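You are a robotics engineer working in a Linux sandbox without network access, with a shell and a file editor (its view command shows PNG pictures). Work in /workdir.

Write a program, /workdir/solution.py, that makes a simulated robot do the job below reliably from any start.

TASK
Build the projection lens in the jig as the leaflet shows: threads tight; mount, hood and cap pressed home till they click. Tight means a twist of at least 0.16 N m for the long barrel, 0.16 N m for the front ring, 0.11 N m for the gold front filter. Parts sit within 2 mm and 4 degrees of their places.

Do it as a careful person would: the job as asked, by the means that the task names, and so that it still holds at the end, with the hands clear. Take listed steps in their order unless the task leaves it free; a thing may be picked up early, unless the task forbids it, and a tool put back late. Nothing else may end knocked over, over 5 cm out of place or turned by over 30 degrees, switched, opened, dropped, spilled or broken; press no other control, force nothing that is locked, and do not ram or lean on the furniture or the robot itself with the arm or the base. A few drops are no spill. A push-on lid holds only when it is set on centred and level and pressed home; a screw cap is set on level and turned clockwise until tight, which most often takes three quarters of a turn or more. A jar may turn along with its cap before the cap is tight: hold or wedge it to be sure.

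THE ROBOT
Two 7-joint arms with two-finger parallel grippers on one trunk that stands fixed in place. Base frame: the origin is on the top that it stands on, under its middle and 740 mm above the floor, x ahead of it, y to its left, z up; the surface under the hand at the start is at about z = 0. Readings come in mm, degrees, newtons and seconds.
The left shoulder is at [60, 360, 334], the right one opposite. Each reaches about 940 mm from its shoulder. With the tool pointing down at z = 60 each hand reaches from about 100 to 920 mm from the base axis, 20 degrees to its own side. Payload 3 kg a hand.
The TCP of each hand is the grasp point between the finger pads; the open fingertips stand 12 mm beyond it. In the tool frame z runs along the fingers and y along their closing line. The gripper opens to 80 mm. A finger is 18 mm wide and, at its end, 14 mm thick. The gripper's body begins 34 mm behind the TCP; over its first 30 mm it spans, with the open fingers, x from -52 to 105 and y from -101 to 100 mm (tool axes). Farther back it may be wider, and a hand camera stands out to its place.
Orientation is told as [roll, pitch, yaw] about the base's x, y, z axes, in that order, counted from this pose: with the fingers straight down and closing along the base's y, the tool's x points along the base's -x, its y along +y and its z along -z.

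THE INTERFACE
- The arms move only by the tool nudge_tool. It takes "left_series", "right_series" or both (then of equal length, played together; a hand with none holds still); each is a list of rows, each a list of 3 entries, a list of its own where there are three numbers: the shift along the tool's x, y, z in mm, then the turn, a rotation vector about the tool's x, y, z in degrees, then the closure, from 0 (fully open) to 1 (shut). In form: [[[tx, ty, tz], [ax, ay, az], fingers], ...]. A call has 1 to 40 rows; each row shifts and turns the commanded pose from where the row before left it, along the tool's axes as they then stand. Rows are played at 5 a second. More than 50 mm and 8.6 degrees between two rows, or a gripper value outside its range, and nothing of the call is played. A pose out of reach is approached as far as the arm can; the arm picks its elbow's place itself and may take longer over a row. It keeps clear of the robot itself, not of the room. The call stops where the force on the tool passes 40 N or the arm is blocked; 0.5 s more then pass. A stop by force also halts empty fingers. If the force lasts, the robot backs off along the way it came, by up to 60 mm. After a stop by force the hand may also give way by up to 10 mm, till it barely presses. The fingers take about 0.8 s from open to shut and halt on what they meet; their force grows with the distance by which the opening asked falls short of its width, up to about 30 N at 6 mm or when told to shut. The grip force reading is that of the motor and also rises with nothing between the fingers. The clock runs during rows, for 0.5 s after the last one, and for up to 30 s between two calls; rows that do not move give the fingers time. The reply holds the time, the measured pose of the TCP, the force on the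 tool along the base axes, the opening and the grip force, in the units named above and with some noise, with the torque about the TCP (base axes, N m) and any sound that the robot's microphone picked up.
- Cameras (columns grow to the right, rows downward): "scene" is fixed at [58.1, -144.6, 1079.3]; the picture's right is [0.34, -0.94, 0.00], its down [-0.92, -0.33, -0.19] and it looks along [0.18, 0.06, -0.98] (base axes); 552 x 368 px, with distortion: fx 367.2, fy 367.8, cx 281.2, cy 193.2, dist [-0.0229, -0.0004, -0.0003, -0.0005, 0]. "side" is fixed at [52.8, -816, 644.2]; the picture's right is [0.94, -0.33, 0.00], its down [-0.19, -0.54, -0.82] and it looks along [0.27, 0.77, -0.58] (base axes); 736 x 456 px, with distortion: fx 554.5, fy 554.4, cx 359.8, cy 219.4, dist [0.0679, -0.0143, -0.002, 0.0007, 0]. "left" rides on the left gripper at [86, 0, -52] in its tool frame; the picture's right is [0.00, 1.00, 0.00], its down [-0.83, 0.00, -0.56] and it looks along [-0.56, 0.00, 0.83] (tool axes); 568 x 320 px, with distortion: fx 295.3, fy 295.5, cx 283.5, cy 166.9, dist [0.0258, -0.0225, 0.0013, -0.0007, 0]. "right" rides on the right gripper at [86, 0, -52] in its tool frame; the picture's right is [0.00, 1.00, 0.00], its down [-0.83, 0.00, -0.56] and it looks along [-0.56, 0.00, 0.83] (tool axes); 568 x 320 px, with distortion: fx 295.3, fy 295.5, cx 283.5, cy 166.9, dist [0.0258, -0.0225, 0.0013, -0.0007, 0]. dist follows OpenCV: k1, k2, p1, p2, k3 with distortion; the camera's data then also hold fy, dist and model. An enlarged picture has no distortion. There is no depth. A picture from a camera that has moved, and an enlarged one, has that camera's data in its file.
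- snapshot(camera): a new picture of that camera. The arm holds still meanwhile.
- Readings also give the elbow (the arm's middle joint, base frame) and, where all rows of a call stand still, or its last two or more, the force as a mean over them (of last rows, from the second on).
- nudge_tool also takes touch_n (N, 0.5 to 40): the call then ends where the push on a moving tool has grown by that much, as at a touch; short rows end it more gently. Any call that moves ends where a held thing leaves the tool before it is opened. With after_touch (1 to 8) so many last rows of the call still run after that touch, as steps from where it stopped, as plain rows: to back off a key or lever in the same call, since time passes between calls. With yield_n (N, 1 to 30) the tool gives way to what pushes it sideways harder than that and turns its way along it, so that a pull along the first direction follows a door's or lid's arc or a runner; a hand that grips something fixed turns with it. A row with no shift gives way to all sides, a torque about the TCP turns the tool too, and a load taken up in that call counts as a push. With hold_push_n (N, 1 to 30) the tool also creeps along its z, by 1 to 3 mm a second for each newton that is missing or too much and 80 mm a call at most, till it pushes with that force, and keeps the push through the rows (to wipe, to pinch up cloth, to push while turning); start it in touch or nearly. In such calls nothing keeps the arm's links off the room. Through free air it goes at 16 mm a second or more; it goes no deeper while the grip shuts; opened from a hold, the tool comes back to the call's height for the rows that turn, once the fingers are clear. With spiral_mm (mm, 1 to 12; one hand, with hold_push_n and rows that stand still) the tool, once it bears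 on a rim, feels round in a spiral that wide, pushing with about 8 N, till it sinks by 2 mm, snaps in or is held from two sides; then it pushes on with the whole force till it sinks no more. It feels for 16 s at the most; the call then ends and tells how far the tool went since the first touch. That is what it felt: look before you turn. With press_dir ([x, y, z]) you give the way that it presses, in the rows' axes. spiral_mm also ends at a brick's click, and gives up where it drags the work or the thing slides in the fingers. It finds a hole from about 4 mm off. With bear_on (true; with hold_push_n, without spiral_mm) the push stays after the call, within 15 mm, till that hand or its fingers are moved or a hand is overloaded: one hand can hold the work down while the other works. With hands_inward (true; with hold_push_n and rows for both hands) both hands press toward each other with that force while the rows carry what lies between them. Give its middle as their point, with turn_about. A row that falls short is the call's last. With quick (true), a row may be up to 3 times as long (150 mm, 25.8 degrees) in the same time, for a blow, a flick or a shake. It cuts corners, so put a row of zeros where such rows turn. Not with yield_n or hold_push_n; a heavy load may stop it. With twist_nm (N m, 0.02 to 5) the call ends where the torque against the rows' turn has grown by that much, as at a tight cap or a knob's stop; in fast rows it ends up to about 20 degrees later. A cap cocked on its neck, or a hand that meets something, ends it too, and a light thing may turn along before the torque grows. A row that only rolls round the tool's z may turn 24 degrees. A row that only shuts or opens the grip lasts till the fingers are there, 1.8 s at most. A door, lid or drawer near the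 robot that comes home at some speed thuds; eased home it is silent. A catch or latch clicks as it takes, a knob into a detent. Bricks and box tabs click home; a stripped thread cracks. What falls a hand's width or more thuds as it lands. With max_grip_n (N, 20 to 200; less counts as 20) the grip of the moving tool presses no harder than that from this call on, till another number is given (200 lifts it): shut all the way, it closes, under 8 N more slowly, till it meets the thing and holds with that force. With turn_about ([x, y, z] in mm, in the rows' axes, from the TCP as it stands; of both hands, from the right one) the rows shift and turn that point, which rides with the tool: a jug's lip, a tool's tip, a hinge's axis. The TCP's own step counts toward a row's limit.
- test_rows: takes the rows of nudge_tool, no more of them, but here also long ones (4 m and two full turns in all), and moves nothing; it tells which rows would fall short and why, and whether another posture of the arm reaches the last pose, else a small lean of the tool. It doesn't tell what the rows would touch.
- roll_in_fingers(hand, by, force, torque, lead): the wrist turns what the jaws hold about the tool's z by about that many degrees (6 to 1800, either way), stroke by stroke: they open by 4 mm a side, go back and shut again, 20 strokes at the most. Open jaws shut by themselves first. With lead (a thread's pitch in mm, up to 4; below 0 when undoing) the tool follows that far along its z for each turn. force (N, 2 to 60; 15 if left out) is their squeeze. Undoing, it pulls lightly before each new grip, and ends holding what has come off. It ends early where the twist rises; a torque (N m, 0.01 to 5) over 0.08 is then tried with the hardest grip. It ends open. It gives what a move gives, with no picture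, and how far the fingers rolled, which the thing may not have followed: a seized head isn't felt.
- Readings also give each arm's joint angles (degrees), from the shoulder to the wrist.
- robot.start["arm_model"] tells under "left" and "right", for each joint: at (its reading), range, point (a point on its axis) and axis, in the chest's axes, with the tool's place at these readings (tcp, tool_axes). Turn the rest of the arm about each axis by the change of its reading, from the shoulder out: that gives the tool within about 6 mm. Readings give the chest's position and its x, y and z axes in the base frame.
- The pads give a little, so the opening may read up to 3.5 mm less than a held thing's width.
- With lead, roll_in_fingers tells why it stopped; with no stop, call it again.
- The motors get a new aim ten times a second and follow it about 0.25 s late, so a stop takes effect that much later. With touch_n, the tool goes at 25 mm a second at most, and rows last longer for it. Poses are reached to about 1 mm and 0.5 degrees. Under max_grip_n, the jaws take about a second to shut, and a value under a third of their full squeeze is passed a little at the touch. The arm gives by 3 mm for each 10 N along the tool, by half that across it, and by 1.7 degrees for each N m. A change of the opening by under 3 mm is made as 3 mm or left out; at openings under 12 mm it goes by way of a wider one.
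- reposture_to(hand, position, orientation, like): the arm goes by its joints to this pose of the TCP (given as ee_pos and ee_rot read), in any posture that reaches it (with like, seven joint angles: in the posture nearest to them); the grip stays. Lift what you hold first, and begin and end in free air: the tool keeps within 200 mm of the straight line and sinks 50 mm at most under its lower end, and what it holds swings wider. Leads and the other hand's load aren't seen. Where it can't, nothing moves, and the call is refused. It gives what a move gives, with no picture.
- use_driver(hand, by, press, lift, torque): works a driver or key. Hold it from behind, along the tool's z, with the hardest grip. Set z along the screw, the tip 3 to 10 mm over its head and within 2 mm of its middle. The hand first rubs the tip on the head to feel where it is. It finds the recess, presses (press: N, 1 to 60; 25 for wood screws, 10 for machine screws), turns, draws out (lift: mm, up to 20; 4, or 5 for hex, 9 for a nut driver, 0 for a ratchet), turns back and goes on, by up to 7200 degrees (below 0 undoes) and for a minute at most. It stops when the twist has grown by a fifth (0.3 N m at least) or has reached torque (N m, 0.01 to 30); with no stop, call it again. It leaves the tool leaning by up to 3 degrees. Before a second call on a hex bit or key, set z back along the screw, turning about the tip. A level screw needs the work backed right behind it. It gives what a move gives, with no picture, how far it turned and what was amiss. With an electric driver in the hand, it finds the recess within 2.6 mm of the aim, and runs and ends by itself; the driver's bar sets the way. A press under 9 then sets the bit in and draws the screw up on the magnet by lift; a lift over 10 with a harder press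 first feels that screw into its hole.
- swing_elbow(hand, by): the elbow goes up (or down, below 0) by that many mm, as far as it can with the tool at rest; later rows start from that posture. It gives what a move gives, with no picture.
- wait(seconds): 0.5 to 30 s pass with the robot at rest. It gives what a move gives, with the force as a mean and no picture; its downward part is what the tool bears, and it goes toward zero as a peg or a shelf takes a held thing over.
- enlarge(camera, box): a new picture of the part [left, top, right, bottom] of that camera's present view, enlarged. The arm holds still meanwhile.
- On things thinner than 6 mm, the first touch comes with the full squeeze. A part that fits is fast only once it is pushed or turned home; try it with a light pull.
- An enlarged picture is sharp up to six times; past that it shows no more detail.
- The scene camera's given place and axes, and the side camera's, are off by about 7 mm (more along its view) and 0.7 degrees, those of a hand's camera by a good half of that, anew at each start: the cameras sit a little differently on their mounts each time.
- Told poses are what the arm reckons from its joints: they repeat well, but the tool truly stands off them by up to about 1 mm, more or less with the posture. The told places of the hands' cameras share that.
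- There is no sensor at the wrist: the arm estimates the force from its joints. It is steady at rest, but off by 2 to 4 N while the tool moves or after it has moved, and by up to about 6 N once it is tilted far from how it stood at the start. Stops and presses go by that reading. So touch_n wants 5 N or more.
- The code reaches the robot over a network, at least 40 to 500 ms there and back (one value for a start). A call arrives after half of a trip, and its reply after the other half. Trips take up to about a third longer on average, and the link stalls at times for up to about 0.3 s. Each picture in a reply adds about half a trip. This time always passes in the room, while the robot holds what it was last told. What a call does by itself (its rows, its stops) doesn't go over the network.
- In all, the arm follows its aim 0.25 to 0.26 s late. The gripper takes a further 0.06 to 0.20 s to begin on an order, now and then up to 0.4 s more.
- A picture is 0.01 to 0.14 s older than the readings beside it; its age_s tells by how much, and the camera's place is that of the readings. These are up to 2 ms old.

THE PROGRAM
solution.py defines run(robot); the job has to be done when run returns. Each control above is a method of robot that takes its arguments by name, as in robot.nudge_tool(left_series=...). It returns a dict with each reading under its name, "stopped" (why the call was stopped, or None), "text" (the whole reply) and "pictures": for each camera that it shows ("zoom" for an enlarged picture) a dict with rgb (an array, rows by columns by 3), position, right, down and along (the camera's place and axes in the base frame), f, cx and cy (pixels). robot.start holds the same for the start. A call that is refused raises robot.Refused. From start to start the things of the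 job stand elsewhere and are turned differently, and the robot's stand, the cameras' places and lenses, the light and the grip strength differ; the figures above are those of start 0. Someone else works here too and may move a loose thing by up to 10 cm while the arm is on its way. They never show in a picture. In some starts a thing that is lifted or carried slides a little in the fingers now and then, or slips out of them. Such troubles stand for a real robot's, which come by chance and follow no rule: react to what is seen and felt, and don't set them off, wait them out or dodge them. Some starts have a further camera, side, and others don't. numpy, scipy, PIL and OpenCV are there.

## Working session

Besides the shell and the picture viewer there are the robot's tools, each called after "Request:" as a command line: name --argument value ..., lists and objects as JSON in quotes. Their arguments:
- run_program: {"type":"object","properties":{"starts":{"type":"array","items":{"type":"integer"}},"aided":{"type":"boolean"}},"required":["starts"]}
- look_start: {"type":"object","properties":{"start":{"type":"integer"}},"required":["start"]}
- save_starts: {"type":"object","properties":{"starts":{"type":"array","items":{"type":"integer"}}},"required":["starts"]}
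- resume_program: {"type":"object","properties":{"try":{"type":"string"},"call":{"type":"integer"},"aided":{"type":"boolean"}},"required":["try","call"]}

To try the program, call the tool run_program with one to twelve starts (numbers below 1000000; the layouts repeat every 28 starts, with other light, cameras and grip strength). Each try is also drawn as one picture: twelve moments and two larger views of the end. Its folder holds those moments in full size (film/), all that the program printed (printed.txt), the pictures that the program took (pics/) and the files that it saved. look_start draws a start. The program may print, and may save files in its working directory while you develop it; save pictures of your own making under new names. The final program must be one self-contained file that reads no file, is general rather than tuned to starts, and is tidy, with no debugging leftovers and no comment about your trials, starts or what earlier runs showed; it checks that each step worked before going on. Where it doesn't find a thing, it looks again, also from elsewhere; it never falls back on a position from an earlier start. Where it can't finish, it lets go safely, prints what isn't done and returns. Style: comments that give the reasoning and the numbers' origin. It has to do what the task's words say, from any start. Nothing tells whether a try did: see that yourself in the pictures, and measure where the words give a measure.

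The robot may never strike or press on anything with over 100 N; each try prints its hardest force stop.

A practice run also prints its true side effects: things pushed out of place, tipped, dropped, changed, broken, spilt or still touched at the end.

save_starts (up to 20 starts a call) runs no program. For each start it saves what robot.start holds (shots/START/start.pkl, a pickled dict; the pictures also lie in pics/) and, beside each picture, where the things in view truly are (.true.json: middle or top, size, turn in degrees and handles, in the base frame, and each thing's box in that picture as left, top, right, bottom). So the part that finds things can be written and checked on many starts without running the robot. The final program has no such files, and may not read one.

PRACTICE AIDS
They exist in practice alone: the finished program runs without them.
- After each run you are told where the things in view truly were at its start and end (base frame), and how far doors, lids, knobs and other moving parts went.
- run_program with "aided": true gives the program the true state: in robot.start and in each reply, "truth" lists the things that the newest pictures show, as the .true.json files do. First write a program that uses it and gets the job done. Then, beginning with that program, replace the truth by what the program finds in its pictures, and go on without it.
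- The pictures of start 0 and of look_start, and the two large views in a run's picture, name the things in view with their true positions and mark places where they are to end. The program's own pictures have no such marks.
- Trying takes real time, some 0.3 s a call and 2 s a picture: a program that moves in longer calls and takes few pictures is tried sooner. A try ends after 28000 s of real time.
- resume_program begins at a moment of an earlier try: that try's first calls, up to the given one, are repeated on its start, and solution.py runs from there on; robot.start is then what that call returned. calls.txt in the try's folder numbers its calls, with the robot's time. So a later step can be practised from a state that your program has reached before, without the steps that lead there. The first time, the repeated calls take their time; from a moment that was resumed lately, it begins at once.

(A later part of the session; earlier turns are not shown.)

```bash
cd /workdir && cat dev/p2_motion.py
```

```text
class Trouble(Exception):
    """The job cannot go on."""


class Mishap(Trouble):
    """A part is not where or how it should be; a new look at the table and a new try may mend that."""


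# --------------------------------------------------------------------------- poses

# A pose is (x, y, z, yaw, lean). The lean is a turn about the fingers' closing line; a positive
# one raises the camera, and at 34 degrees the camera looks straight down.
FINGERS_DOWN = np.diag([-1.0, 1.0, -1.0])
CAMERA_AT = np.array([86.4, 0.0, -52.5])                                    # in the tool's frame, as the robot tells it
CAMERA_AXES = Rotation.from_euler("zy", (90, -34.2), degrees=True).as_matrix()  # the picture's right, its down and the view
SHOULDER_HEIGHT = 334.0
WRIST_BACK, WRIST_IN = 207.0, 88.0      # the wrist bends so far behind the TCP, and so far toward the shoulder
TIP = 12.0                      # the fingertips stand this far beyond the TCP
TOUCH = 5.0                     # the least force that stands out from the reading's own error, though not always
BUMP = 10.0                     # a force that this error does not reach


def unit(degrees):
    return np.array([math.cos(math.radians(degrees)), math.sin(math.radians(degrees))])


def bearing(v):
    return math.degrees(math.atan2(v[1], v[0]))


def wrap(degrees, period=360.0):
    return (degrees + period / 2) % period - period / 2


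def about_z(degrees):
    """The matrix of a turn about z, or one for each of many turns."""
    c, s = np.cos(np.radians(degrees)), np.sin(np.radians(degrees))
    return np.stack([c, -s, 0 * c, s, c, 0 * c, 0 * c, 0 * c, 0 * c + 1], -1).reshape(np.shape(degrees) + (3, 3))


def tool_axes(pose):
    angles = np.asarray(pose)[..., [4, 3]]
    return Rotation.from_euler("yz", angles, degrees=True).as_matrix() @ FINGERS_DOWN


def shifted(pose, by):
    out = np.array(pose, float)
    out[:len(by)] += by
    return out


def backed(pose, mm):
    """The pose drawn back along the fingers."""
    return shifted(pose, -mm * tool_axes(pose)[:, 2])


def raised(pose, z):
    return np.r_[pose[:2], z, pose[3:]]


def cramped(pose):
    """Whether the hand is so near the trunk and the shoulders that it may not be free to rise or to swing."""
    return bool(math.hypot(pose[0] - 60, max(0, abs(pose[1]) - 360)) < 240)


def between(a, b, mm, degrees):
    """Poses from a (left out) to b, at most so far apart."""
    n = max(1, math.ceil(np.linalg.norm(b[:3] - a[:3]) / mm), math.ceil(np.linalg.norm(b[3:] - a[3:]) / degrees))
    return [a + (b - a) * (i + 1) / n for i in range(n)]


def densified(poses, mm, degrees):
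    return [p for a, b in zip(poses, poses[1:]) for p in between(a, b, mm, degrees)]


# --------------------------------------------------------------------------- the room

def box_points(xs, ys, zs, step):
    """Points on the faces of a box."""
    axes = [np.linspace(lo, hi, max(2, math.ceil(abs(hi - lo) / step) + 1)) for lo, hi in (xs, ys, zs)]
    grid = np.stack(np.meshgrid(*axes, indexing="ij"), -1).reshape(-1, 3)
    return grid[((grid == [xs[0], ys[0], zs[0]]) | (grid == [xs[1], ys[1], zs[1]])).any(1)]


# The palm and the camera fill the span that the robot's description gives for the gripper's body.
PALM = np.vstack([box_points((-45, 45), (-101, 101), (-34, -44), 18), box_points((-52, 52), (-101, 101), (-45, -105), 30),
                  box_points((45, 106), (-24, 24), (-34, -80), 22)])


def finger_points(opening):
    """A finger is 18 mm wide and 14 mm thick at its end; it thickens toward the palm."""
    one = np.vstack([box_points((-9, 9), (0, 14), (TIP, -10), 9), box_points((-11, 11), (0, 26), (-16, -34), 13)])
    one[:, 1] += opening / 2
    return np.vstack([one, one * [1, -1, 1]])


def solid_distance(across, up):
    """Distance to a solid, given the distances outside its outline and above its top."""
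    return np.hypot(np.maximum(across, 0), np.maximum(up, 0)) + np.minimum(np.maximum(across, up), 0)


class Room:
    """What the arms must keep clear of. The robot itself only keeps clear of its own body."""

    def __init__(self):
        self.table = None           # two corners; a wall rises behind its far edge
        self.leaflet = None         # x, y, z and yaw of the middle of its foot
        self.jig = None             # x, y, z and yaw
        self.tower = 0.0            # top of what stands in the jig
        self.things = []

    def at_turn(self, part):
        """The room as it will be when that part is due: the lens has grown and the earlier parts are gone."""
        names = [step.name for step in STEPS]
        turn = len(names) - 1 - names[::-1].index(part.name)
        room = copy.copy(self)
        room.tower = max((step.seat + step.height for step in STEPS[:turn]), default=0.0)
        room.things = [thing for thing in self.things if thing.part is None or thing.part.name in names[turn:]]
        return room

    def distance(self, points, without=None):
        """Distance from each point to the nearest thing that stands on the table."""
        xy, z = points[..., :2], points[..., 2]
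        d = self.table[1, 0] - xy[..., 0]
        local = (xy - self.leaflet[:2]) @ about_z(self.leaflet[3])[:2, :2]
        face = np.maximum(z * math.cos(LEAFLET_SLOPE) - local[..., 0] * math.sin(LEAFLET_SLOPE), z - LEAFLET_TOP)
        d = np.minimum(d, solid_distance(abs(local[..., 1]) - LEAFLET_WIDTH / 2 - 5, face))
        local = abs((xy - self.jig[:2]) @ about_z(self.jig[3])[:2, :2])
        d = np.minimum(d, solid_distance((local - JIG_PLATE).max(-1), z - PLATE_TOP))
        d = np.minimum(d, solid_distance(local.max(-1) - FRAME_OUTER, z - FRAME_TOP))
        d = np.minimum(d, solid_distance(np.linalg.norm(xy - self.jig[:2], axis=-1) - TOWER_RADIUS, z - self.tower))
        for thing in self.things:
            if thing is not without:
                d = np.minimum(d, solid_distance(thing.outside(xy), z - thing.top))
        return d

    def clearance(self, arm, poses, opening, load=None, without=None):
        """Least room around the hand, the wrist and the load (points in the tool's frame) over these poses."""
        poses = np.atleast_2d(poses)
        axes = tool_axes(poses)
        local = np.vstack([PALM, finger_points(opening)] + ([] if load is None else [load]))
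        points = poses[:, None, :3] + local @ axes.transpose(0, 2, 1)
        room = self.distance(points, without).min()
        # The wrist, as balls.
        along = axes[:, :, 2]
        inward = np.r_[arm.base, SHOULDER_HEIGHT] - poses[:, :3]
        inward -= along * (inward * along).sum(1, keepdims=True)
        inward /= np.linalg.norm(inward, axis=1, keepdims=True)
        side = np.cross(along, inward)
        balls = np.stack([poses[:, :3] - back * along + off * inward + out * side for back, off, out in
                          [(135, 0, 0), (WRIST_BACK, 0, 0)] + [(WRIST_BACK, WRIST_IN, out) for out in (-60, 0, 60)]], 1)
        room = min(room, self.distance(balls, without).min() - 58, balls[..., 2].min() - 58)
        # Low grasps bring the palm within a few mm of the table on purpose; only contact counts there.
        return -1.0 if points[:, :len(PALM), 2].min() < 1.0 else room


# --------------------------------------------------------------------------- one arm

class Listener:
    """Passes calls on to the robot and counts the sounds in its replies: a catch snaps as it takes and pops as it springs."""

    def __init__(self, robot):
        self.robot, self.start = robot, robot.start
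        self.snaps = self.pops = 0

    def __getattr__(self, name):
        def call(**arguments):
            reply = getattr(self.robot, name)(**arguments)
            self.snaps += str(reply.get("heard")).count("snap")
            self.pops += str(reply.get("heard")).count("pop")
            return reply
        return call


class Arm:
    """Keeps track of the commanded pose and turns poses into rows."""

    def __init__(self, robot, name):
        self.robot, self.name = robot, name
        self.side = 1 if name == "left" else -1
        self.base = np.array(robot.start["arm_model"][name]["point"][0][:2]) + robot.start["chest position"][:2]
        self.opening = 80.0
        self.lens = np.zeros(6)     # how the camera truly sits on its mount; see Picture
        self.jig = None             # the jig's pose as this arm reckons it; the two differ by about 1 mm
        self.aim, self.aim_axes = np.zeros(5), FINGERS_DOWN
        self.trail = []             # the poses by which it came in from open space
        self.note(robot.start, lost=True)

    def note(self, reply, lost=False):
        """Take in a reply. After a stop or a push the commanded pose is only known to be near the measured one."""
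        self.reply = reply
        self.at = np.array(reply[self.name + "_ee_pos"], float)
        self.axes = Rotation.from_euler("xyz", reply[self.name + "_ee_rot"], degrees=True).as_matrix() @ FINGERS_DOWN
        self.force = np.array(reply[self.name + "_ft_force"], float)
        self.width = reply[self.name + "_grip_width"]
        if lost:
            # The last joint tells how far the yaw is wound.
            self.aim[3] = bearing(self.at[:2] - self.base) + self.side * reply[self.name + "_joint angles"][6]
            self.follow(1.0)
            self.readings = 0
        return reply

    def follow(self, share):
        """Move the belief about the commanded pose by that share toward the measured pose."""
        turn = Rotation.from_matrix(self.axes @ self.aim_axes.T).as_rotvec()
        self.aim_axes = axes = Rotation.from_rotvec(share * turn).as_matrix() @ self.aim_axes
        yaw = self.aim[3] + wrap(bearing(axes[:, 1]) - 90 - self.aim[3])
        lean = math.degrees(math.atan2(axes[2, 0], -axes[2, 2]))
        self.aim = np.r_[self.aim[:3] + share * (self.at - self.aim[:3]), yaw, lean]

    def rows(self, poses):
        at, axes, rows = self.aim[:3], self.aim_axes, []
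        for pose in poses:
            new = tool_axes(pose)
            turn = Rotation.from_matrix(axes.T @ new).as_rotvec(degrees=True)
            rows.append([(axes.T @ (pose[:3] - at)).tolist(), turn.tolist(), 1 - self.opening / 80])
            at, axes = pose[:3], new
        return rows

    def play(self, poses, **options):
        """One row for each pose. Tells whether all were played to their end."""
        for i in range(0, len(poses), 40):
            part = poses[i:i + 40]
            reply = self.robot.nudge_tool(**{self.name + "_series": self.rows(part)}, **options)
            self.aim, self.aim_axes = np.array(part[-1], float), tool_axes(part[-1])
            cut = bool(reply["stopped"]) or "out of reach" in reply["text"]
            self.note(reply, lost=cut)
            if cut:
                return False
        return True

    def line(self, *poses, step=30.0):
        """Straight moves through free air, step mm a row. Rows are relative and a push leaves the commanded pose
        up to 10 mm beyond the measured one, so each such move also serves to find out where the command stands."""
        poses = densified([self.aim, *poses], step, 7.0)
        done = self.play(poses + poses[-1:])        # one more row lets the arm settle
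        if not done:
            poses = poses[:np.argmin([np.linalg.norm(pose - self.aim) for pose in poses])]
        for pose in poses:
            self.trail = self.trail * cramped(pose) + [pose]
        if done:
            self.readings = 1 if np.linalg.norm(self.at - self.aim[:3]) > 1.5 else self.readings + 1
            self.follow(1 / min(self.readings, 3))
        return done

    def feel(self, pose, step, force):
        """Go toward the pose, step mm a row; tells whether something was touched on the way."""
        return not self.play(between(self.aim, pose, step, 3.0), touch_n=force)

    def grip(self, opening):
        self.opening = float(np.clip(opening, 0, 80))
        self.play([self.aim] * 2)

    def roll(self, degrees, force, torque):
        """Turn what lies between the fingers clockwise down a thread. Tells how far, and whether it met that torque."""
        reply = self.note(self.robot.roll_in_fingers(hand=self.name, by=degrees, force=force, torque=torque, lead=PITCH), lost=True)
        self.opening = self.width
        return reply.get("fingers rolled", 0), "twist" in (reply["stopped"] or "")

    def falls_short(self, poses):
        """Which of these poses the hand would miss on its way through them, for a joint's end or the robot's body."""
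        text = self.robot.test_rows(**{self.name + "_series": self.rows(poses)})["text"]
        if "every row is in reach" in text:
            return []
        listed = re.search(r"fall short: row (\d+(?:, \d+)*)", text)
        return [int(row) - 1 for row in listed[1].split(",")] if listed else [0]

    def yaw_near(self, xy, yaw):
        """The same yaw, wound to the middle of the last joint's range, and how far off that middle it is.
        The joint runs 164 degrees either way from a yaw 45 degrees inward of the arm's own bearing."""
        middle = bearing(np.asarray(xy) - self.base) - 45 * self.side
        return middle + wrap(yaw - middle), abs(wrap(yaw - middle))

    def overbend(self, poses):
        """How far, at worst, leaning fingers point outward past the line of the forearm. The wrist gets there by
        turning over, and may not find its way back. The lengths of the links are from the robot's arm model."""
        poses = np.atleast_2d(poses)
        along = tool_axes(poses)[:, :, 2]
        out = poses[:, :2] - WRIST_BACK * along[:, :2] - self.base
        radius = np.linalg.norm(out, axis=1)
        pitch = np.arctan2((along[:, :2] * out).sum(1) / radius, -along[:, 2])
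        ahead = radius - WRIST_IN * np.cos(pitch)
        under = SHOULDER_HEIGHT - poses[:, 2] + WRIST_BACK * along[:, 2] + WRIST_IN * np.sin(pitch)
        span = np.hypot(ahead, under)
        steep = np.arctan2(under, ahead) + np.arccos(np.clip((393 ** 2 + span ** 2 - 326 ** 2) / (2 * 393 * span), -1, 1))
        return np.max(np.degrees(steep + pitch) - 78, where=abs(poses[:, 4]) > 5, initial=0)

    def unwind(self):
        """If the wrist has turned over all the same, turn it back while the hand rises."""
        joints = self.reply[self.name + "_joint angles"]
        if abs(joints[4]) > 100 and joints[5] < 20:
            self.line(raised(self.aim, max(self.aim[2], 120)))
            middle = bearing(self.aim[:2] - self.base) - 45 * self.side
            yaw = wrap(middle + np.clip(wrap(self.aim[3] - middle), -130, 130))
            place = self.base + 420 * unit(bearing(self.aim[:2] - self.base))
            self.note(self.robot.reposture_to(hand=self.name, position=[*place.tolist(), 320.0], orientation=[0, 0, float(yaw)],
                                              like=list(self.robot.start[self.name + "_joint angles"])), lost=True)
            self.trail = []

    def swing(self, a, b):
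        """Poses from a to b on an arc around the arm's base, which a straight line might cut."""
        def polar(p):
            return np.r_[np.linalg.norm(p[:2] - self.base), bearing(p[:2] - self.base), p[2:]]
        n = max(1, math.ceil(np.linalg.norm(b[:2] - a[:2]) / 120), math.ceil(abs(b[3] - a[3]) / 90))
        steps = [polar(a) + (polar(b) - polar(a)) * (i + 1) / n for i in range(n)]
        return [np.r_[self.base + s[0] * unit(s[1]), s[2:]] for s in steps]

    def ways(self, goal):
        """Ways to the goal, the plainest first. The last ones begin by backing out the way that the hand came."""
        yield from self.ways_between(self.aim, goal)
        back = [pose for pose in self.trail[-2::-1] if pose[2] > min(self.aim[2], 80)]
        if back:
            yield from (back + way for way in self.ways_between(back[-1], goal))

    def ways_between(self, a, b):
        """Higher and higher ways: turning all along, turning halfway, or with the fingers straight down meanwhile."""
        def roomy(p, z):
            # The elbow folds up fully when the hand is within about 300 mm of the base.
            out = p[:2] - self.base
            return np.r_[self.base + out * max(1, 340 / np.linalg.norm(out)), z, p[3:]]
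        # The lowest of these heights is above every loose part, even one that has been moved.
        for z_a, z_b in dict.fromkeys((max(a[2], z), max(b[2], z)) for z in (85, 110, 160, 220, 290, 360)):
            up, over = roomy(a, z_a), roomy(b, z_b)
            yield [up] + self.swing(up, over) + [b]
            if abs(a[3] - b[3]) + abs(a[4] - b[4]) > 20:
                hub = (up + over) / 2
                hub[0] = max(hub[0], 340)
                before, after = np.r_[hub[:3], a[3:]], np.r_[hub[:3], b[3:]]
                yield [up] + self.swing(up, before) + self.swing(before, after) + self.swing(after, over) + [b]
            if abs(a[4]) + abs(b[4]) > 5:
                before, after = np.r_[up[:4], 0], np.r_[over[:4], 0]
                yield [up, before] + self.swing(before, after) + [over, b]
```

```bash
cd /workdir && cat dev/p3_vision.py dev/p4_survey.py
```

```text
# --------------------------------------------------------------------------- pictures

# The hand camera by its data sheet. This only serves for aiming; each picture brings its own figures.
CAMERA_SIZE, CAMERA_CENTRE, CAMERA_F = np.array([568.0, 320.0]), np.array([283.5, 166.9]), 295.3


class Picture:
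    """An enlarged picture (these have no distortion) and the camera that took it. The camera's place is worked
    out from the tool's pose: the place told with a picture differs from that by about 1 mm, too much for these fits."""

    def __init__(self, data, at, axes, lens, screens=()):
        self.rgb = data["rgb"].astype(np.float32)
        self.size = np.array(self.rgb.shape[1::-1])
        self.f, self.centre = data["f"], np.array([data["cx"], data["cy"]])
        self.told_place, self.told_axes = at + axes @ CAMERA_AT, axes @ CAMERA_AXES
        self.correct(lens)
        self.clear = np.ones(self.rgb.shape[:2], np.uint8)      # where nothing screens the view
        for screen in screens:
            cv2.fillConvexPoly(self.clear, cv2.convexHull(self.pixel(screen).astype(np.int32)), 0)

    def correct(self, lens):
        """lens: the camera's shift (mm) and turn (degrees) from its told place, in its own axes."""
        self.place = self.told_place + self.told_axes @ lens[:3]
        self.axes = self.told_axes @ Rotation.from_rotvec(lens[3:], degrees=True).as_matrix()

    def pixel(self, points):
        q = (np.asarray(points, float) - self.place) @ self.axes
        return self.centre + self.f * q[..., :2] / np.maximum(q[..., 2:], 1.0)

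    def on_plane(self, pixels, z):
        flat = (np.asarray(pixels, float) - self.centre) / self.f
        ray = np.concatenate([flat, np.ones(flat.shape[:-1] + (1,))], -1) @ self.axes.T
        return self.place + ray * (z - self.place[2]) / np.minimum(ray[..., 2:], -1e-3)

    def scale(self, point):
        """Pixels per mm at that point."""
        return self.f / max(1.0, (np.asarray(point) - self.place) @ self.axes[:, 2])

    def shows(self, pixels):
        """Which of these pixels lie in the picture and are not screened."""
        inside = np.clip(pixels, 2, self.size - 3)
        return (inside == pixels).all(-1) & (self.clear[inside[..., 1].astype(int), inside[..., 0].astype(int)] > 0)

    def sample(self, pixels, image=None):
        image = self.rgb if image is None else image
        flat = pixels.reshape(-1, 2).astype(np.float32)
        rows = np.resize(flat, (math.ceil(len(flat) / 1024), 1024, 2))
        values = cv2.remap(image, rows, None, cv2.INTER_LINEAR, borderMode=cv2.BORDER_REPLICATE)
        return values.reshape(-1, *image.shape[2:])[:len(flat)].reshape(pixels.shape[:-1] + image.shape[2:])

    def tone(self):
        """Colours on a log scale, on which shade and colour cast only add a constant."""
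        return np.log(cv2.GaussianBlur(self.rgb, (0, 0), 0.8) + 12)

    def mat(self):
        """Which pixels have about the hue of the blue mat. It is the commonest bluish hue in any view of the table."""
        hue = self.tone[..., [0, 2]] - self.tone[..., [1]]
        bluish = hue[..., 1] - hue[..., 0] > 0.22
        return np.linalg.norm(hue - np.median(hue[bluish], 0), axis=-1) < 0.12 if bluish.any() else bluish

    def foreign(self):
        """How unlike the mat around it each pixel is, in hue or brightness. Above 1 it is not the mat."""
        weight = cv2.GaussianBlur(self.mat.astype(np.float32), (0, 0), 14)
        off = self.tone - cv2.GaussianBlur(self.tone * self.mat[..., None], (0, 0), 14) / (weight[..., None] + 1e-6)
        bright = off.mean(-1)
        unlike = np.hypot(np.linalg.norm(off - bright[..., None], axis=-1) / 0.11, bright / 0.55)
        return np.where(weight > 0.03, np.minimum(unlike, 3), 3).astype(np.float32)

    def mat_tone(self):
        return np.median(self.tone[self.mat], 0) if self.mat.any() else np.zeros(3)

    def colour(self, points):
        """The colour at these points, in the terms of the table of parts; NaN where they are not seen."""
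        pixels = self.pixel(points)
        tone = self.sample(pixels, self.tone) - self.mat_tone
        colour = np.concatenate([tone.mean(-1, keepdims=True), tone[..., [0, 2]] - tone[..., [1]]], -1)
        return np.where(self.shows(pixels)[..., None], colour, np.nan)

    @functools.lru_cache(maxsize=4)
    def gradients(self, blur):
        """Change of each colour along the rows and down the columns. It is taken on a log scale, so that shade
        and colour cast matter little, and times the blur, so that a step reads alike at any blur."""
        smooth = cv2.GaussianBlur(np.log(self.rgb + 25), (0, 0), blur)
        return [cv2.Sobel(smooth, cv2.CV_32F, *order) * (blur / 8) for order in ((1, 0), (0, 1))]

    def slope(self, points, tangents, blur):
        """Change of each colour across the edges through these points; zero outside the picture."""
        pixels = self.pixel(points)
        along = self.pixel(points + 0.1 * tangents) - pixels
        along /= np.linalg.norm(along, axis=-1, keepdims=True) + 1e-9
        across, down = (self.sample(pixels, image) for image in self.gradients(blur))
        return (across * along[..., 1:] - down * along[..., :1]) * self.shows(pixels)[..., None]

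    def edge(self, points, tangents, blur):
        """From 0 toward 1: how clearly an edge runs there. It levels off, so that no glint outweighs a faint rim."""
        strength = np.linalg.norm(self.slope(points, tangents, blur), axis=-1)
        return strength / (strength + 0.04)


def photo(arm, around=None, half=None, screens=()):
    """A picture from the hand's camera: its whole view, or enlarged to show half mm round a point.
    screens: the points of solids that may stand in the way, besides the fingers."""
    middle, reach = CAMERA_SIZE / 2, CAMERA_SIZE / 2
    if around is not None:
        seen = ((around - arm.at) @ arm.axes - CAMERA_AT) @ CAMERA_AXES
        reach = reach * np.clip(half * CAMERA_F / seen[2] / reach[1], 1 / 6, 1)        # no more detail past six times
        middle = np.clip(CAMERA_CENTRE + CAMERA_F * seen[:2] / seen[2], reach, CAMERA_SIZE - reach)
    reply = arm.robot.enlarge(camera=arm.name, box=[int(edge) for edge in (*(middle - reach), *(middle + reach))])
    fingers = (arm.at + finger_points(arm.width) @ arm.axes.T).reshape(2, -1, 3)
    return Picture(reply["pictures"]["zoom"], arm.at, arm.axes, arm.lens, [*fingers, *screens])


def climb(score, start, steps, spans=1, rounds=8):
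    """The best parameters near start, on a lattice of these steps that reaches so many of them either way.
    score takes many sets of parameters at once."""
    spans = np.broadcast_to(spans, len(start)).astype(int) * (np.array(steps) != 0)
    moves = np.stack(np.meshgrid(*(np.arange(-span, span + 1) for span in spans)), -1).reshape(-1, len(start))
    moves = moves[np.argsort(np.linalg.norm(moves, axis=1))] * steps
    for _ in range(rounds):
        scores = score(start + moves)
        start = start + moves[scores.argmax()]
        if scores.argmax() == 0:
            break
    return start, scores.max()


def circle(radius, z, count):
    """Points and tangents of a circle around the z axis."""
    angle = np.arange(count) * 2 * math.pi / count
    out = np.stack([np.cos(angle), np.sin(angle), 0 * angle], 1)
    return radius * out + [0, 0, z], np.cross([0, 0, 1.0], out)


def square(half, z, count):
    """Points and tangents on the four sides of a square, short of its corners, and their outward normals."""
    out = np.repeat([[1.0, 0, 0], [0, 1, 0], [-1, 0, 0], [0, -1, 0]], count, 0)
    tangents = np.cross([0, 0, 1.0], out)
    return half * (out + np.tile(np.linspace(-0.8, 0.8, count), 4)[:, None] * tangents) + [0, 0, z], tangents, out


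# --------------------------------------------------------------------------- fitting shapes to a picture

def carried(points, poses):
    """Points of a shape at each of many poses (x, y, z, yaw)."""
    return points @ about_z(poses[:, 3]).transpose(0, 2, 1) + poses[:, None, :3]


def edge_score(picture, points, tangents, blur):
    def score(poses):
        return picture.edge(carried(points, poses), carried(tangents, poses * [0, 0, 0, 1]), blur).mean(1)
    return score


def unlikeness(colours, wanted):
    """0 for the wanted colour, 1 for another or none."""
    off = np.linalg.norm((colours - wanted) / COLOUR_SPREAD, axis=-1)
    return np.minimum(np.nan_to_num(off, nan=1.0), 1.0)


def outline(part, eye):
    """The edges that a camera sees on a part; eye is the camera's place in the part's own axes."""
    if part is LYING_BARREL:
        half, axis = BARREL.height / 2, np.array([0, 0, part.grip])
        facing = math.atan2(eye[2] - axis[2], eye[1])
        grazing = math.acos(min(1.0, TUBE_RADIUS / math.hypot(eye[1], eye[2] - axis[2])))
        along, arc = np.linspace(FLANGE_LENGTH - half, half, 24), facing + np.linspace(-1.1, 1.1, 16)
        pieces = [(along, TUBE_RADIUS, np.full(24, facing + side * grazing), True) for side in (-1, 1)]
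        pieces += [(np.full(16, at), radius, arc, False) for at, radius in
                   ((-half, BARREL.radius), (half - BAND_LENGTH, TUBE_RADIUS), (half, TUBE_RADIUS))]
        dip = Rotation.from_euler("y", BARREL_DIP, degrees=True).as_matrix()
        points = np.vstack([np.c_[at, r * np.cos(angle), r * np.sin(angle)] for at, r, angle, _ in pieces])
        tangents = np.vstack([np.tile([1.0, 0, 0], (len(at), 1)) if straight else np.c_[0 * at, -np.sin(angle), np.cos(angle)]
                              for at, _, angle, straight in pieces])
        return points @ dip.T + axis, tangents @ dip.T
    shapes = [circle(radius, z, 48) for radius, z in part.rims]
    if part is MOUNT:
        shapes.append(square(MOUNT_HALF, MOUNT_PLATE, 24)[:2])
    elif 25 < part.height < 50:     # the near side of its foot tells a tall part from a lower, wider one
        points, tangents = circle(part.radius, 0.7, 144)
        near = points[:, :2] @ eye[:2] > part.radius * max(part.radius, 0.5 * np.linalg.norm(eye[:2]))
        shapes.append((points[near], tangents[near]))
    return tuple(map(np.vstack, zip(*shapes)))


def patches(part):
    """Points on a part's faces, and their colours."""
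    if part is LYING_BARREL:
        def strip(alongs):
            return np.array([(u, v, part.grip + math.sqrt(TUBE_RADIUS ** 2 - v * v)) for u in alongs for v in (-14, -7, 0, 7, 14)])
        return [(strip((-42, -30, -18)), BLACK), (strip((0, 15, 29)), BLACK), (strip((39, 44)), SILVER)]
    return [(circle(radius, z, 24)[0], colour) for radius, z, colour in part.paint]


def fit(picture, part, near, reach, turn=180.0):
    """The pose (x, y, z, yaw) of a part, at most reach mm and turn degrees from near, and how clear its edges are."""
    pose = np.array(near, float)
    turns = part is LYING_BARREL or part is MOUNT
    if part is LYING_BARREL and turn > 10:
        # Edges alone cannot tell its ends apart; the black tube and the silver band can.
        def painted(poses):
            return -sum(unlikeness(picture.colour(carried(points, poses)), colour).mean(1) for points, colour in patches(part))
        pose = climb(painted, pose, (5, 5, 0, 10), (reach // 5, reach // 5, 0, turn // 10), rounds=1)[0]
        reach = turn = 6
    points, tangents = outline(part, (picture.place - pose[:3]) @ about_z(pose[3]))
    blur = round(min(4.0, max(1.0, 0.8 * picture.scale(pose[:3]))))
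    rough = edge_score(picture, points[::2], tangents[::2], blur)
    pose = climb(rough, pose, (1.3, 1.3, 0, 0), math.ceil(reach / 1.3), rounds=1)[0]
    if turns:
        pose = climb(rough, pose, (1, 1, 0, 2), (1, 1, 0, math.ceil(min(turn, 45) / 2)), rounds=2)[0]
    for blur, step in ((max(1.0, blur / 2), 0.45), (1.0, 0.15), (1.0, 0.06)):
        pose, score = climb(edge_score(picture, points, tangents, blur), pose, np.array([1, 1, 0, 2 * turns]) * step)
    return pose, score


def misfit(picture, part, pose, score):
    """How badly a fitted part agrees with the picture, by its edges and its colours. A true one has well under 1."""
    colours = [unlikeness(picture.colour(carried(points, pose[None])[0]), colour) for points, colour in patches(part)]
    return (1 - score) + 1.5 * np.mean([np.median(off) for off in colours])


def shows_near_side(picture, part, place):
    """Whether a ring sits on the barrel there. The barrel hides its far side. Most of its near side has to be
    more like its own colour than like the barrel, another ring or the mat."""
    points, colour = patches(part)[0]
    points = points + place
    seen = picture.colour(points[np.argsort(np.linalg.norm(points - picture.place, axis=1))[:len(points) // 2]])
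    off = [np.linalg.norm((seen - other) / COLOUR_SPREAD, axis=-1) for other in (colour, BLACK, SILVER, ORANGE, SHADE)]
    return np.mean(off[0] <= np.min(off, 0)) > 0.5


def fit_jig(picture, near, reach):
    """The jig's pose in this one picture, at most reach mm from near, from the rims of the pale frame round its pocket."""
    outer, inner = square(FRAME_OUTER, FRAME_TOP, 20), square(FRAME_INNER, FRAME_TOP, 20)
    points, tangents, walls = (np.vstack([a, sign * b]) for a, b, sign in zip(outer, inner, (1, -1, -1)))
    points[:, 2] = FRAME_TOP
    # A wall that the camera sees may be lit or in shade. Only the rims that hide their walls are sure edges.
    sure = (((picture.place - near[:3]) @ about_z(near[3]) - points) * walls).sum(1) < 0

    def paler_inside(blur):
        def score(poses):
            step = picture.slope(carried(points[sure], poses), carried(tangents[sure], poses * [0, 0, 0, 1]), blur)[..., 0]
            return (step / (abs(step) + 0.04)).mean(1)
        return score

    pose = near
    if reach > 2:
        pose = climb(paler_inside(4), pose, (1.5, 1.5, 4, 3), (reach / 1.5, reach / 1.5, 3, 1), rounds=1)[0]
        pose = climb(paler_inside(4), pose, (1.2, 1.2, 1.8, 1.2))[0]
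    for blur, step in ((2, 0.4), (1.2, 0.15), (1.2, 0.05)):
        pose, score = climb(paler_inside(blur), pose, np.array([1, 1, 1.5, 1]) * step)
    return pose, score


def calibrate(pictures, near):
    """How the camera sits on the hand (see Picture) and where the jig stands as this arm reckons, from views of
    the jig from several sides: only the true mounting makes them all agree. Also the remaining error, in mm."""
    def errors(guess, views):
        lens, jig, scale = guess[:6], guess[6:10], guess[10]
        found = [0.02 * lens[:3], 0.2 * lens[3:], [30 * scale, 0.6 * jig[2]]]      # all are known to be small
        for picture, place, side in views:
            picture.correct(lens)
            off = (jig[:3] + [0, 0, FRAME_TOP] - picture.place) @ picture.axes - place * (1 + scale)
            ray = place / np.linalg.norm(place)
            found += [off - 0.6 * ray * (off @ ray), [0.7 * wrap(bearing(picture.axes @ side) - jig[3])]]  # depth is vaguer
        return np.concatenate(found)

    guess = np.r_[np.zeros(6), near, 0]
    for reach in (15, 2):           # the second round starts from the first one's result, which glints cannot lead astray
        for picture in pictures:
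            picture.correct(guess[:6])
        fits = [(picture, *fit_jig(picture, guess[6:10], reach)) for picture in pictures]
        clear = max(0.4, 0.8 * max(score for _, _, score in fits))
        views = [(picture, (pose[:3] + [0, 0, FRAME_TOP] - picture.place) @ picture.axes, np.r_[unit(pose[3]), 0] @ picture.axes)
                 for picture, pose, score in fits if score > clear]
        if len(views) < 4:
            return np.zeros(6), near, math.inf
        best = least_squares(errors, guess, loss="soft_l1", f_scale=0.3, args=(views,))
        guess = best.x
    return guess[:6], guess[6:10], math.sqrt(np.mean(best.fun ** 2))


# --------------------------------------------------------------------------- the table seen from above

STEP = 2.0                      # mm for each cell of the plan
PLAN = np.stack(np.meshgrid(np.arange(-100, 860, STEP), np.arange(-760, 761, STEP), indexing="ij"), -1)


def plan_of(picture, z):
    """Which cells of the plan, at that height, the picture shows, and which of them are not mat."""
    pixels = picture.pixel(np.dstack([PLAN, np.full(PLAN.shape[:2], z)]))
    seen = picture.shows(pixels)
    return seen, seen & (picture.sample(pixels, picture.foreign) > 1)


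def on_plan(plan, xy):
    cells = np.clip(np.rint((xy - PLAN[0, 0]) / STEP).astype(int), 0, np.array(plan.shape) - 1)
    return plan[cells[..., 0], cells[..., 1]]


def blobs(picture):
    """Middle and half width of each patch that stands out from the mat and is seen whole."""
    seen, solid = plan_of(picture, 10.0)
    solid = cv2.morphologyEx(solid.astype(np.uint8), cv2.MORPH_CLOSE, np.ones((3, 3))) > 0
    holes = ndimage.label(~solid)[0]
    solid |= np.bincount(holes.ravel())[holes] * STEP ** 2 < 3000       # the mat shows through the rings
    depth = cv2.GaussianBlur(ndimage.distance_transform_edt(solid | ~seen) * STEP, (0, 0), 1.5)
    in_view = ndimage.distance_transform_edt(seen) * STEP
    peaks = (depth == ndimage.maximum_filter(depth, 15)) & (depth > 8) & (depth < 70) & (in_view > depth + 6)
    found = []
    for half, xy in sorted(zip(depth[peaks], PLAN[peaks]), key=lambda peak: -peak[0]):
        # Much of the ground round a loose thing is mat; that rules out the leaflet and the robot's own body.
        around = on_plan(seen & ~solid, xy + circle(1.45 * half + 10, 0, 48)[0][:, :2])
        if around.mean() > 0.45 and all(np.linalg.norm(xy - other) > max(42, 1.3 * size) for other, size in found):
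            found.append((xy, half))
    return found


def furniture(overviews):
    """The table's corners, the leaflet's foot (x, y, z, yaw) and the rough pose of the jig, or None for the jig."""
    seen, solid = np.sum([plan_of(picture, 0.0) for picture in overviews], 0)
    share = np.where(seen > 0, solid / np.maximum(seen, 1), 0.5)
    pieces = ndimage.label(ndimage.binary_opening(share < 0.4, iterations=3))[0]
    table = np.percentile(PLAN[pieces == np.bincount(pieces.ravel())[1:].argmax() + 1], (0.3, 99.7), axis=0)

    def contrast(inside, outside):
        return lambda poses: (on_plan(share, carried(inside, poses)[..., :2]).mean(1)
                              - on_plan(share, carried(outside, poses)[..., :2]).mean(1))

    # The leaflet leans back, so only the strip at its foot lies where the plan shows it.
    foot = np.linspace(-1, 1, 41)[:, None] * [0, LEAFLET_WIDTH / 2 - 6, 0]
    ends = np.array([[x, side * (LEAFLET_WIDTH / 2 + y), 0] for x in (6, 14) for y in (8, 16, 30, 45) for side in (-1, 1)])
    edge = contrast(foot + [7, 0, 0], np.vstack([foot - [7, 0, 0], ends]))
    leaflet = climb(edge, np.array([table[1, 0] - 200, 0, 0, 0]), (8, 12, 0, 2.5), (18, 30, 0, 5), rounds=1)[0]
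    leaflet = climb(edge, leaflet, (2, 2, 0, 0.5), 3)[0]

    large = [xy for picture in overviews for xy, half in blobs(picture) if 0.8 < half / JIG_PLATE[0] < 1.2]
    if not large:
        return table, leaflet, None
    rim = square(1, 0, 14)[0]
    plate = contrast(rim * np.r_[JIG_PLATE - 5, 0], rim * np.r_[JIG_PLATE + 5, 0])
    return table, leaflet, climb(plate, np.r_[np.median(large, 0), 0, 0], (3, 3, 0, 3), (5, 5, 0, 30), rounds=1)[0]


class Thing:
    """A loose part on the table, or, with no part, a patch that fits none and is only kept clear of."""

    def __init__(self, part, pose):
        self.part, self.pose = part, pose
        self.top = part.height if part else LYING_BARREL.height

    def width(self, grasp):
        """What the jaws should read in that grasp."""
        return self.part.width

    def hull(self):
        """Points all round it."""
        if self.part is LYING_BARREL:
            points = box_points(np.array([-0.5, 0.5]) * BARREL.height, (-BARREL.radius, BARREL.radius), (0, self.top), 18)
        else:
            points = np.vstack([circle(self.part.radius, z, 16)[0] for z in np.linspace(0, self.top, 2 + int(self.top // 20))])
            if self.part is MOUNT:
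                points = np.vstack([points, box_points((-MOUNT_HALF, MOUNT_HALF), (-MOUNT_HALF, MOUNT_HALF), (0, MOUNT_PLATE), 18)])
        return carried(points, self.pose[None])[0]

    def outside(self, xy):
        """How far these places lie outside its outline."""
        local = abs((xy - self.pose[:2]) @ about_z(self.pose[3])[:2, :2])
        if self.part is LYING_BARREL:
            return (local - [BARREL.height / 2, BARREL.radius]).max(-1)
        if self.part is MOUNT:
            return local.max(-1) - MOUNT_HALF
        return np.linalg.norm(local, axis=-1) - (self.part.radius if self.part else TOWER_RADIUS)


def likeliest(picture, parts, part, pose):
    """Which of these parts it is that stands at that pose, where it has been fitted as part."""
    if part is LYING_BARREL:
        return part
    alike = [other for other in parts if abs(other.radius - part.radius) < 4 and other is not BARREL]
    return min(alike + [part], key=lambda other: misfit(picture, other, *fit(picture, other, pose, 10, 8)) - 0.1 * (other is part))


def guesses_at(picture, xy, half, parts):
    """What the patch with this middle and half width may be, by its close-up: each thing with its misfit."""
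    shapes = {part.name: part for part in parts}.values()
    for part in itertools.chain(shapes, [LYING_BARREL] * (BARREL in parts)):
        if -9 < half - part.radius < 14:
            # A patch's middle is that of the outline, which lies at half the part's height.
            middle = picture.on_plane(picture.pixel([*xy, 10.0]), part.height / 2)
            pose, score = fit(picture, part, np.r_[middle[:2], 0, 0], 45 if part is LYING_BARREL else 14)
            yield misfit(picture, part, pose, score), Thing(part, pose)


def identify(guesses, places, parts, worst, doubted):
    """The things at the places of the patches: the best guesses, up to the worst misfit, that use each part and
    each place once. doubted: a thing that is not to be taken for the same part again, or None."""
    things, wanted = [], [part.name for part in parts]
    for cost, thing in sorted(guesses, key=lambda guess: guess[0]):
        if doubted and doubted.part.name == thing.part.name and doubted.outside(thing.pose[:2]) < 0:
            continue
        if cost < worst and thing.part.name in wanted and all(other.outside(thing.pose[:2]) > 10 for other in things):
            things.append(thing)
            wanted.remove(thing.part.name)
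    for xy in places:
        if all(thing.outside(xy) > 0.6 * thing.top for thing in things):
            things.append(Thing(None, np.r_[xy, 0, 0]))
    return things
```

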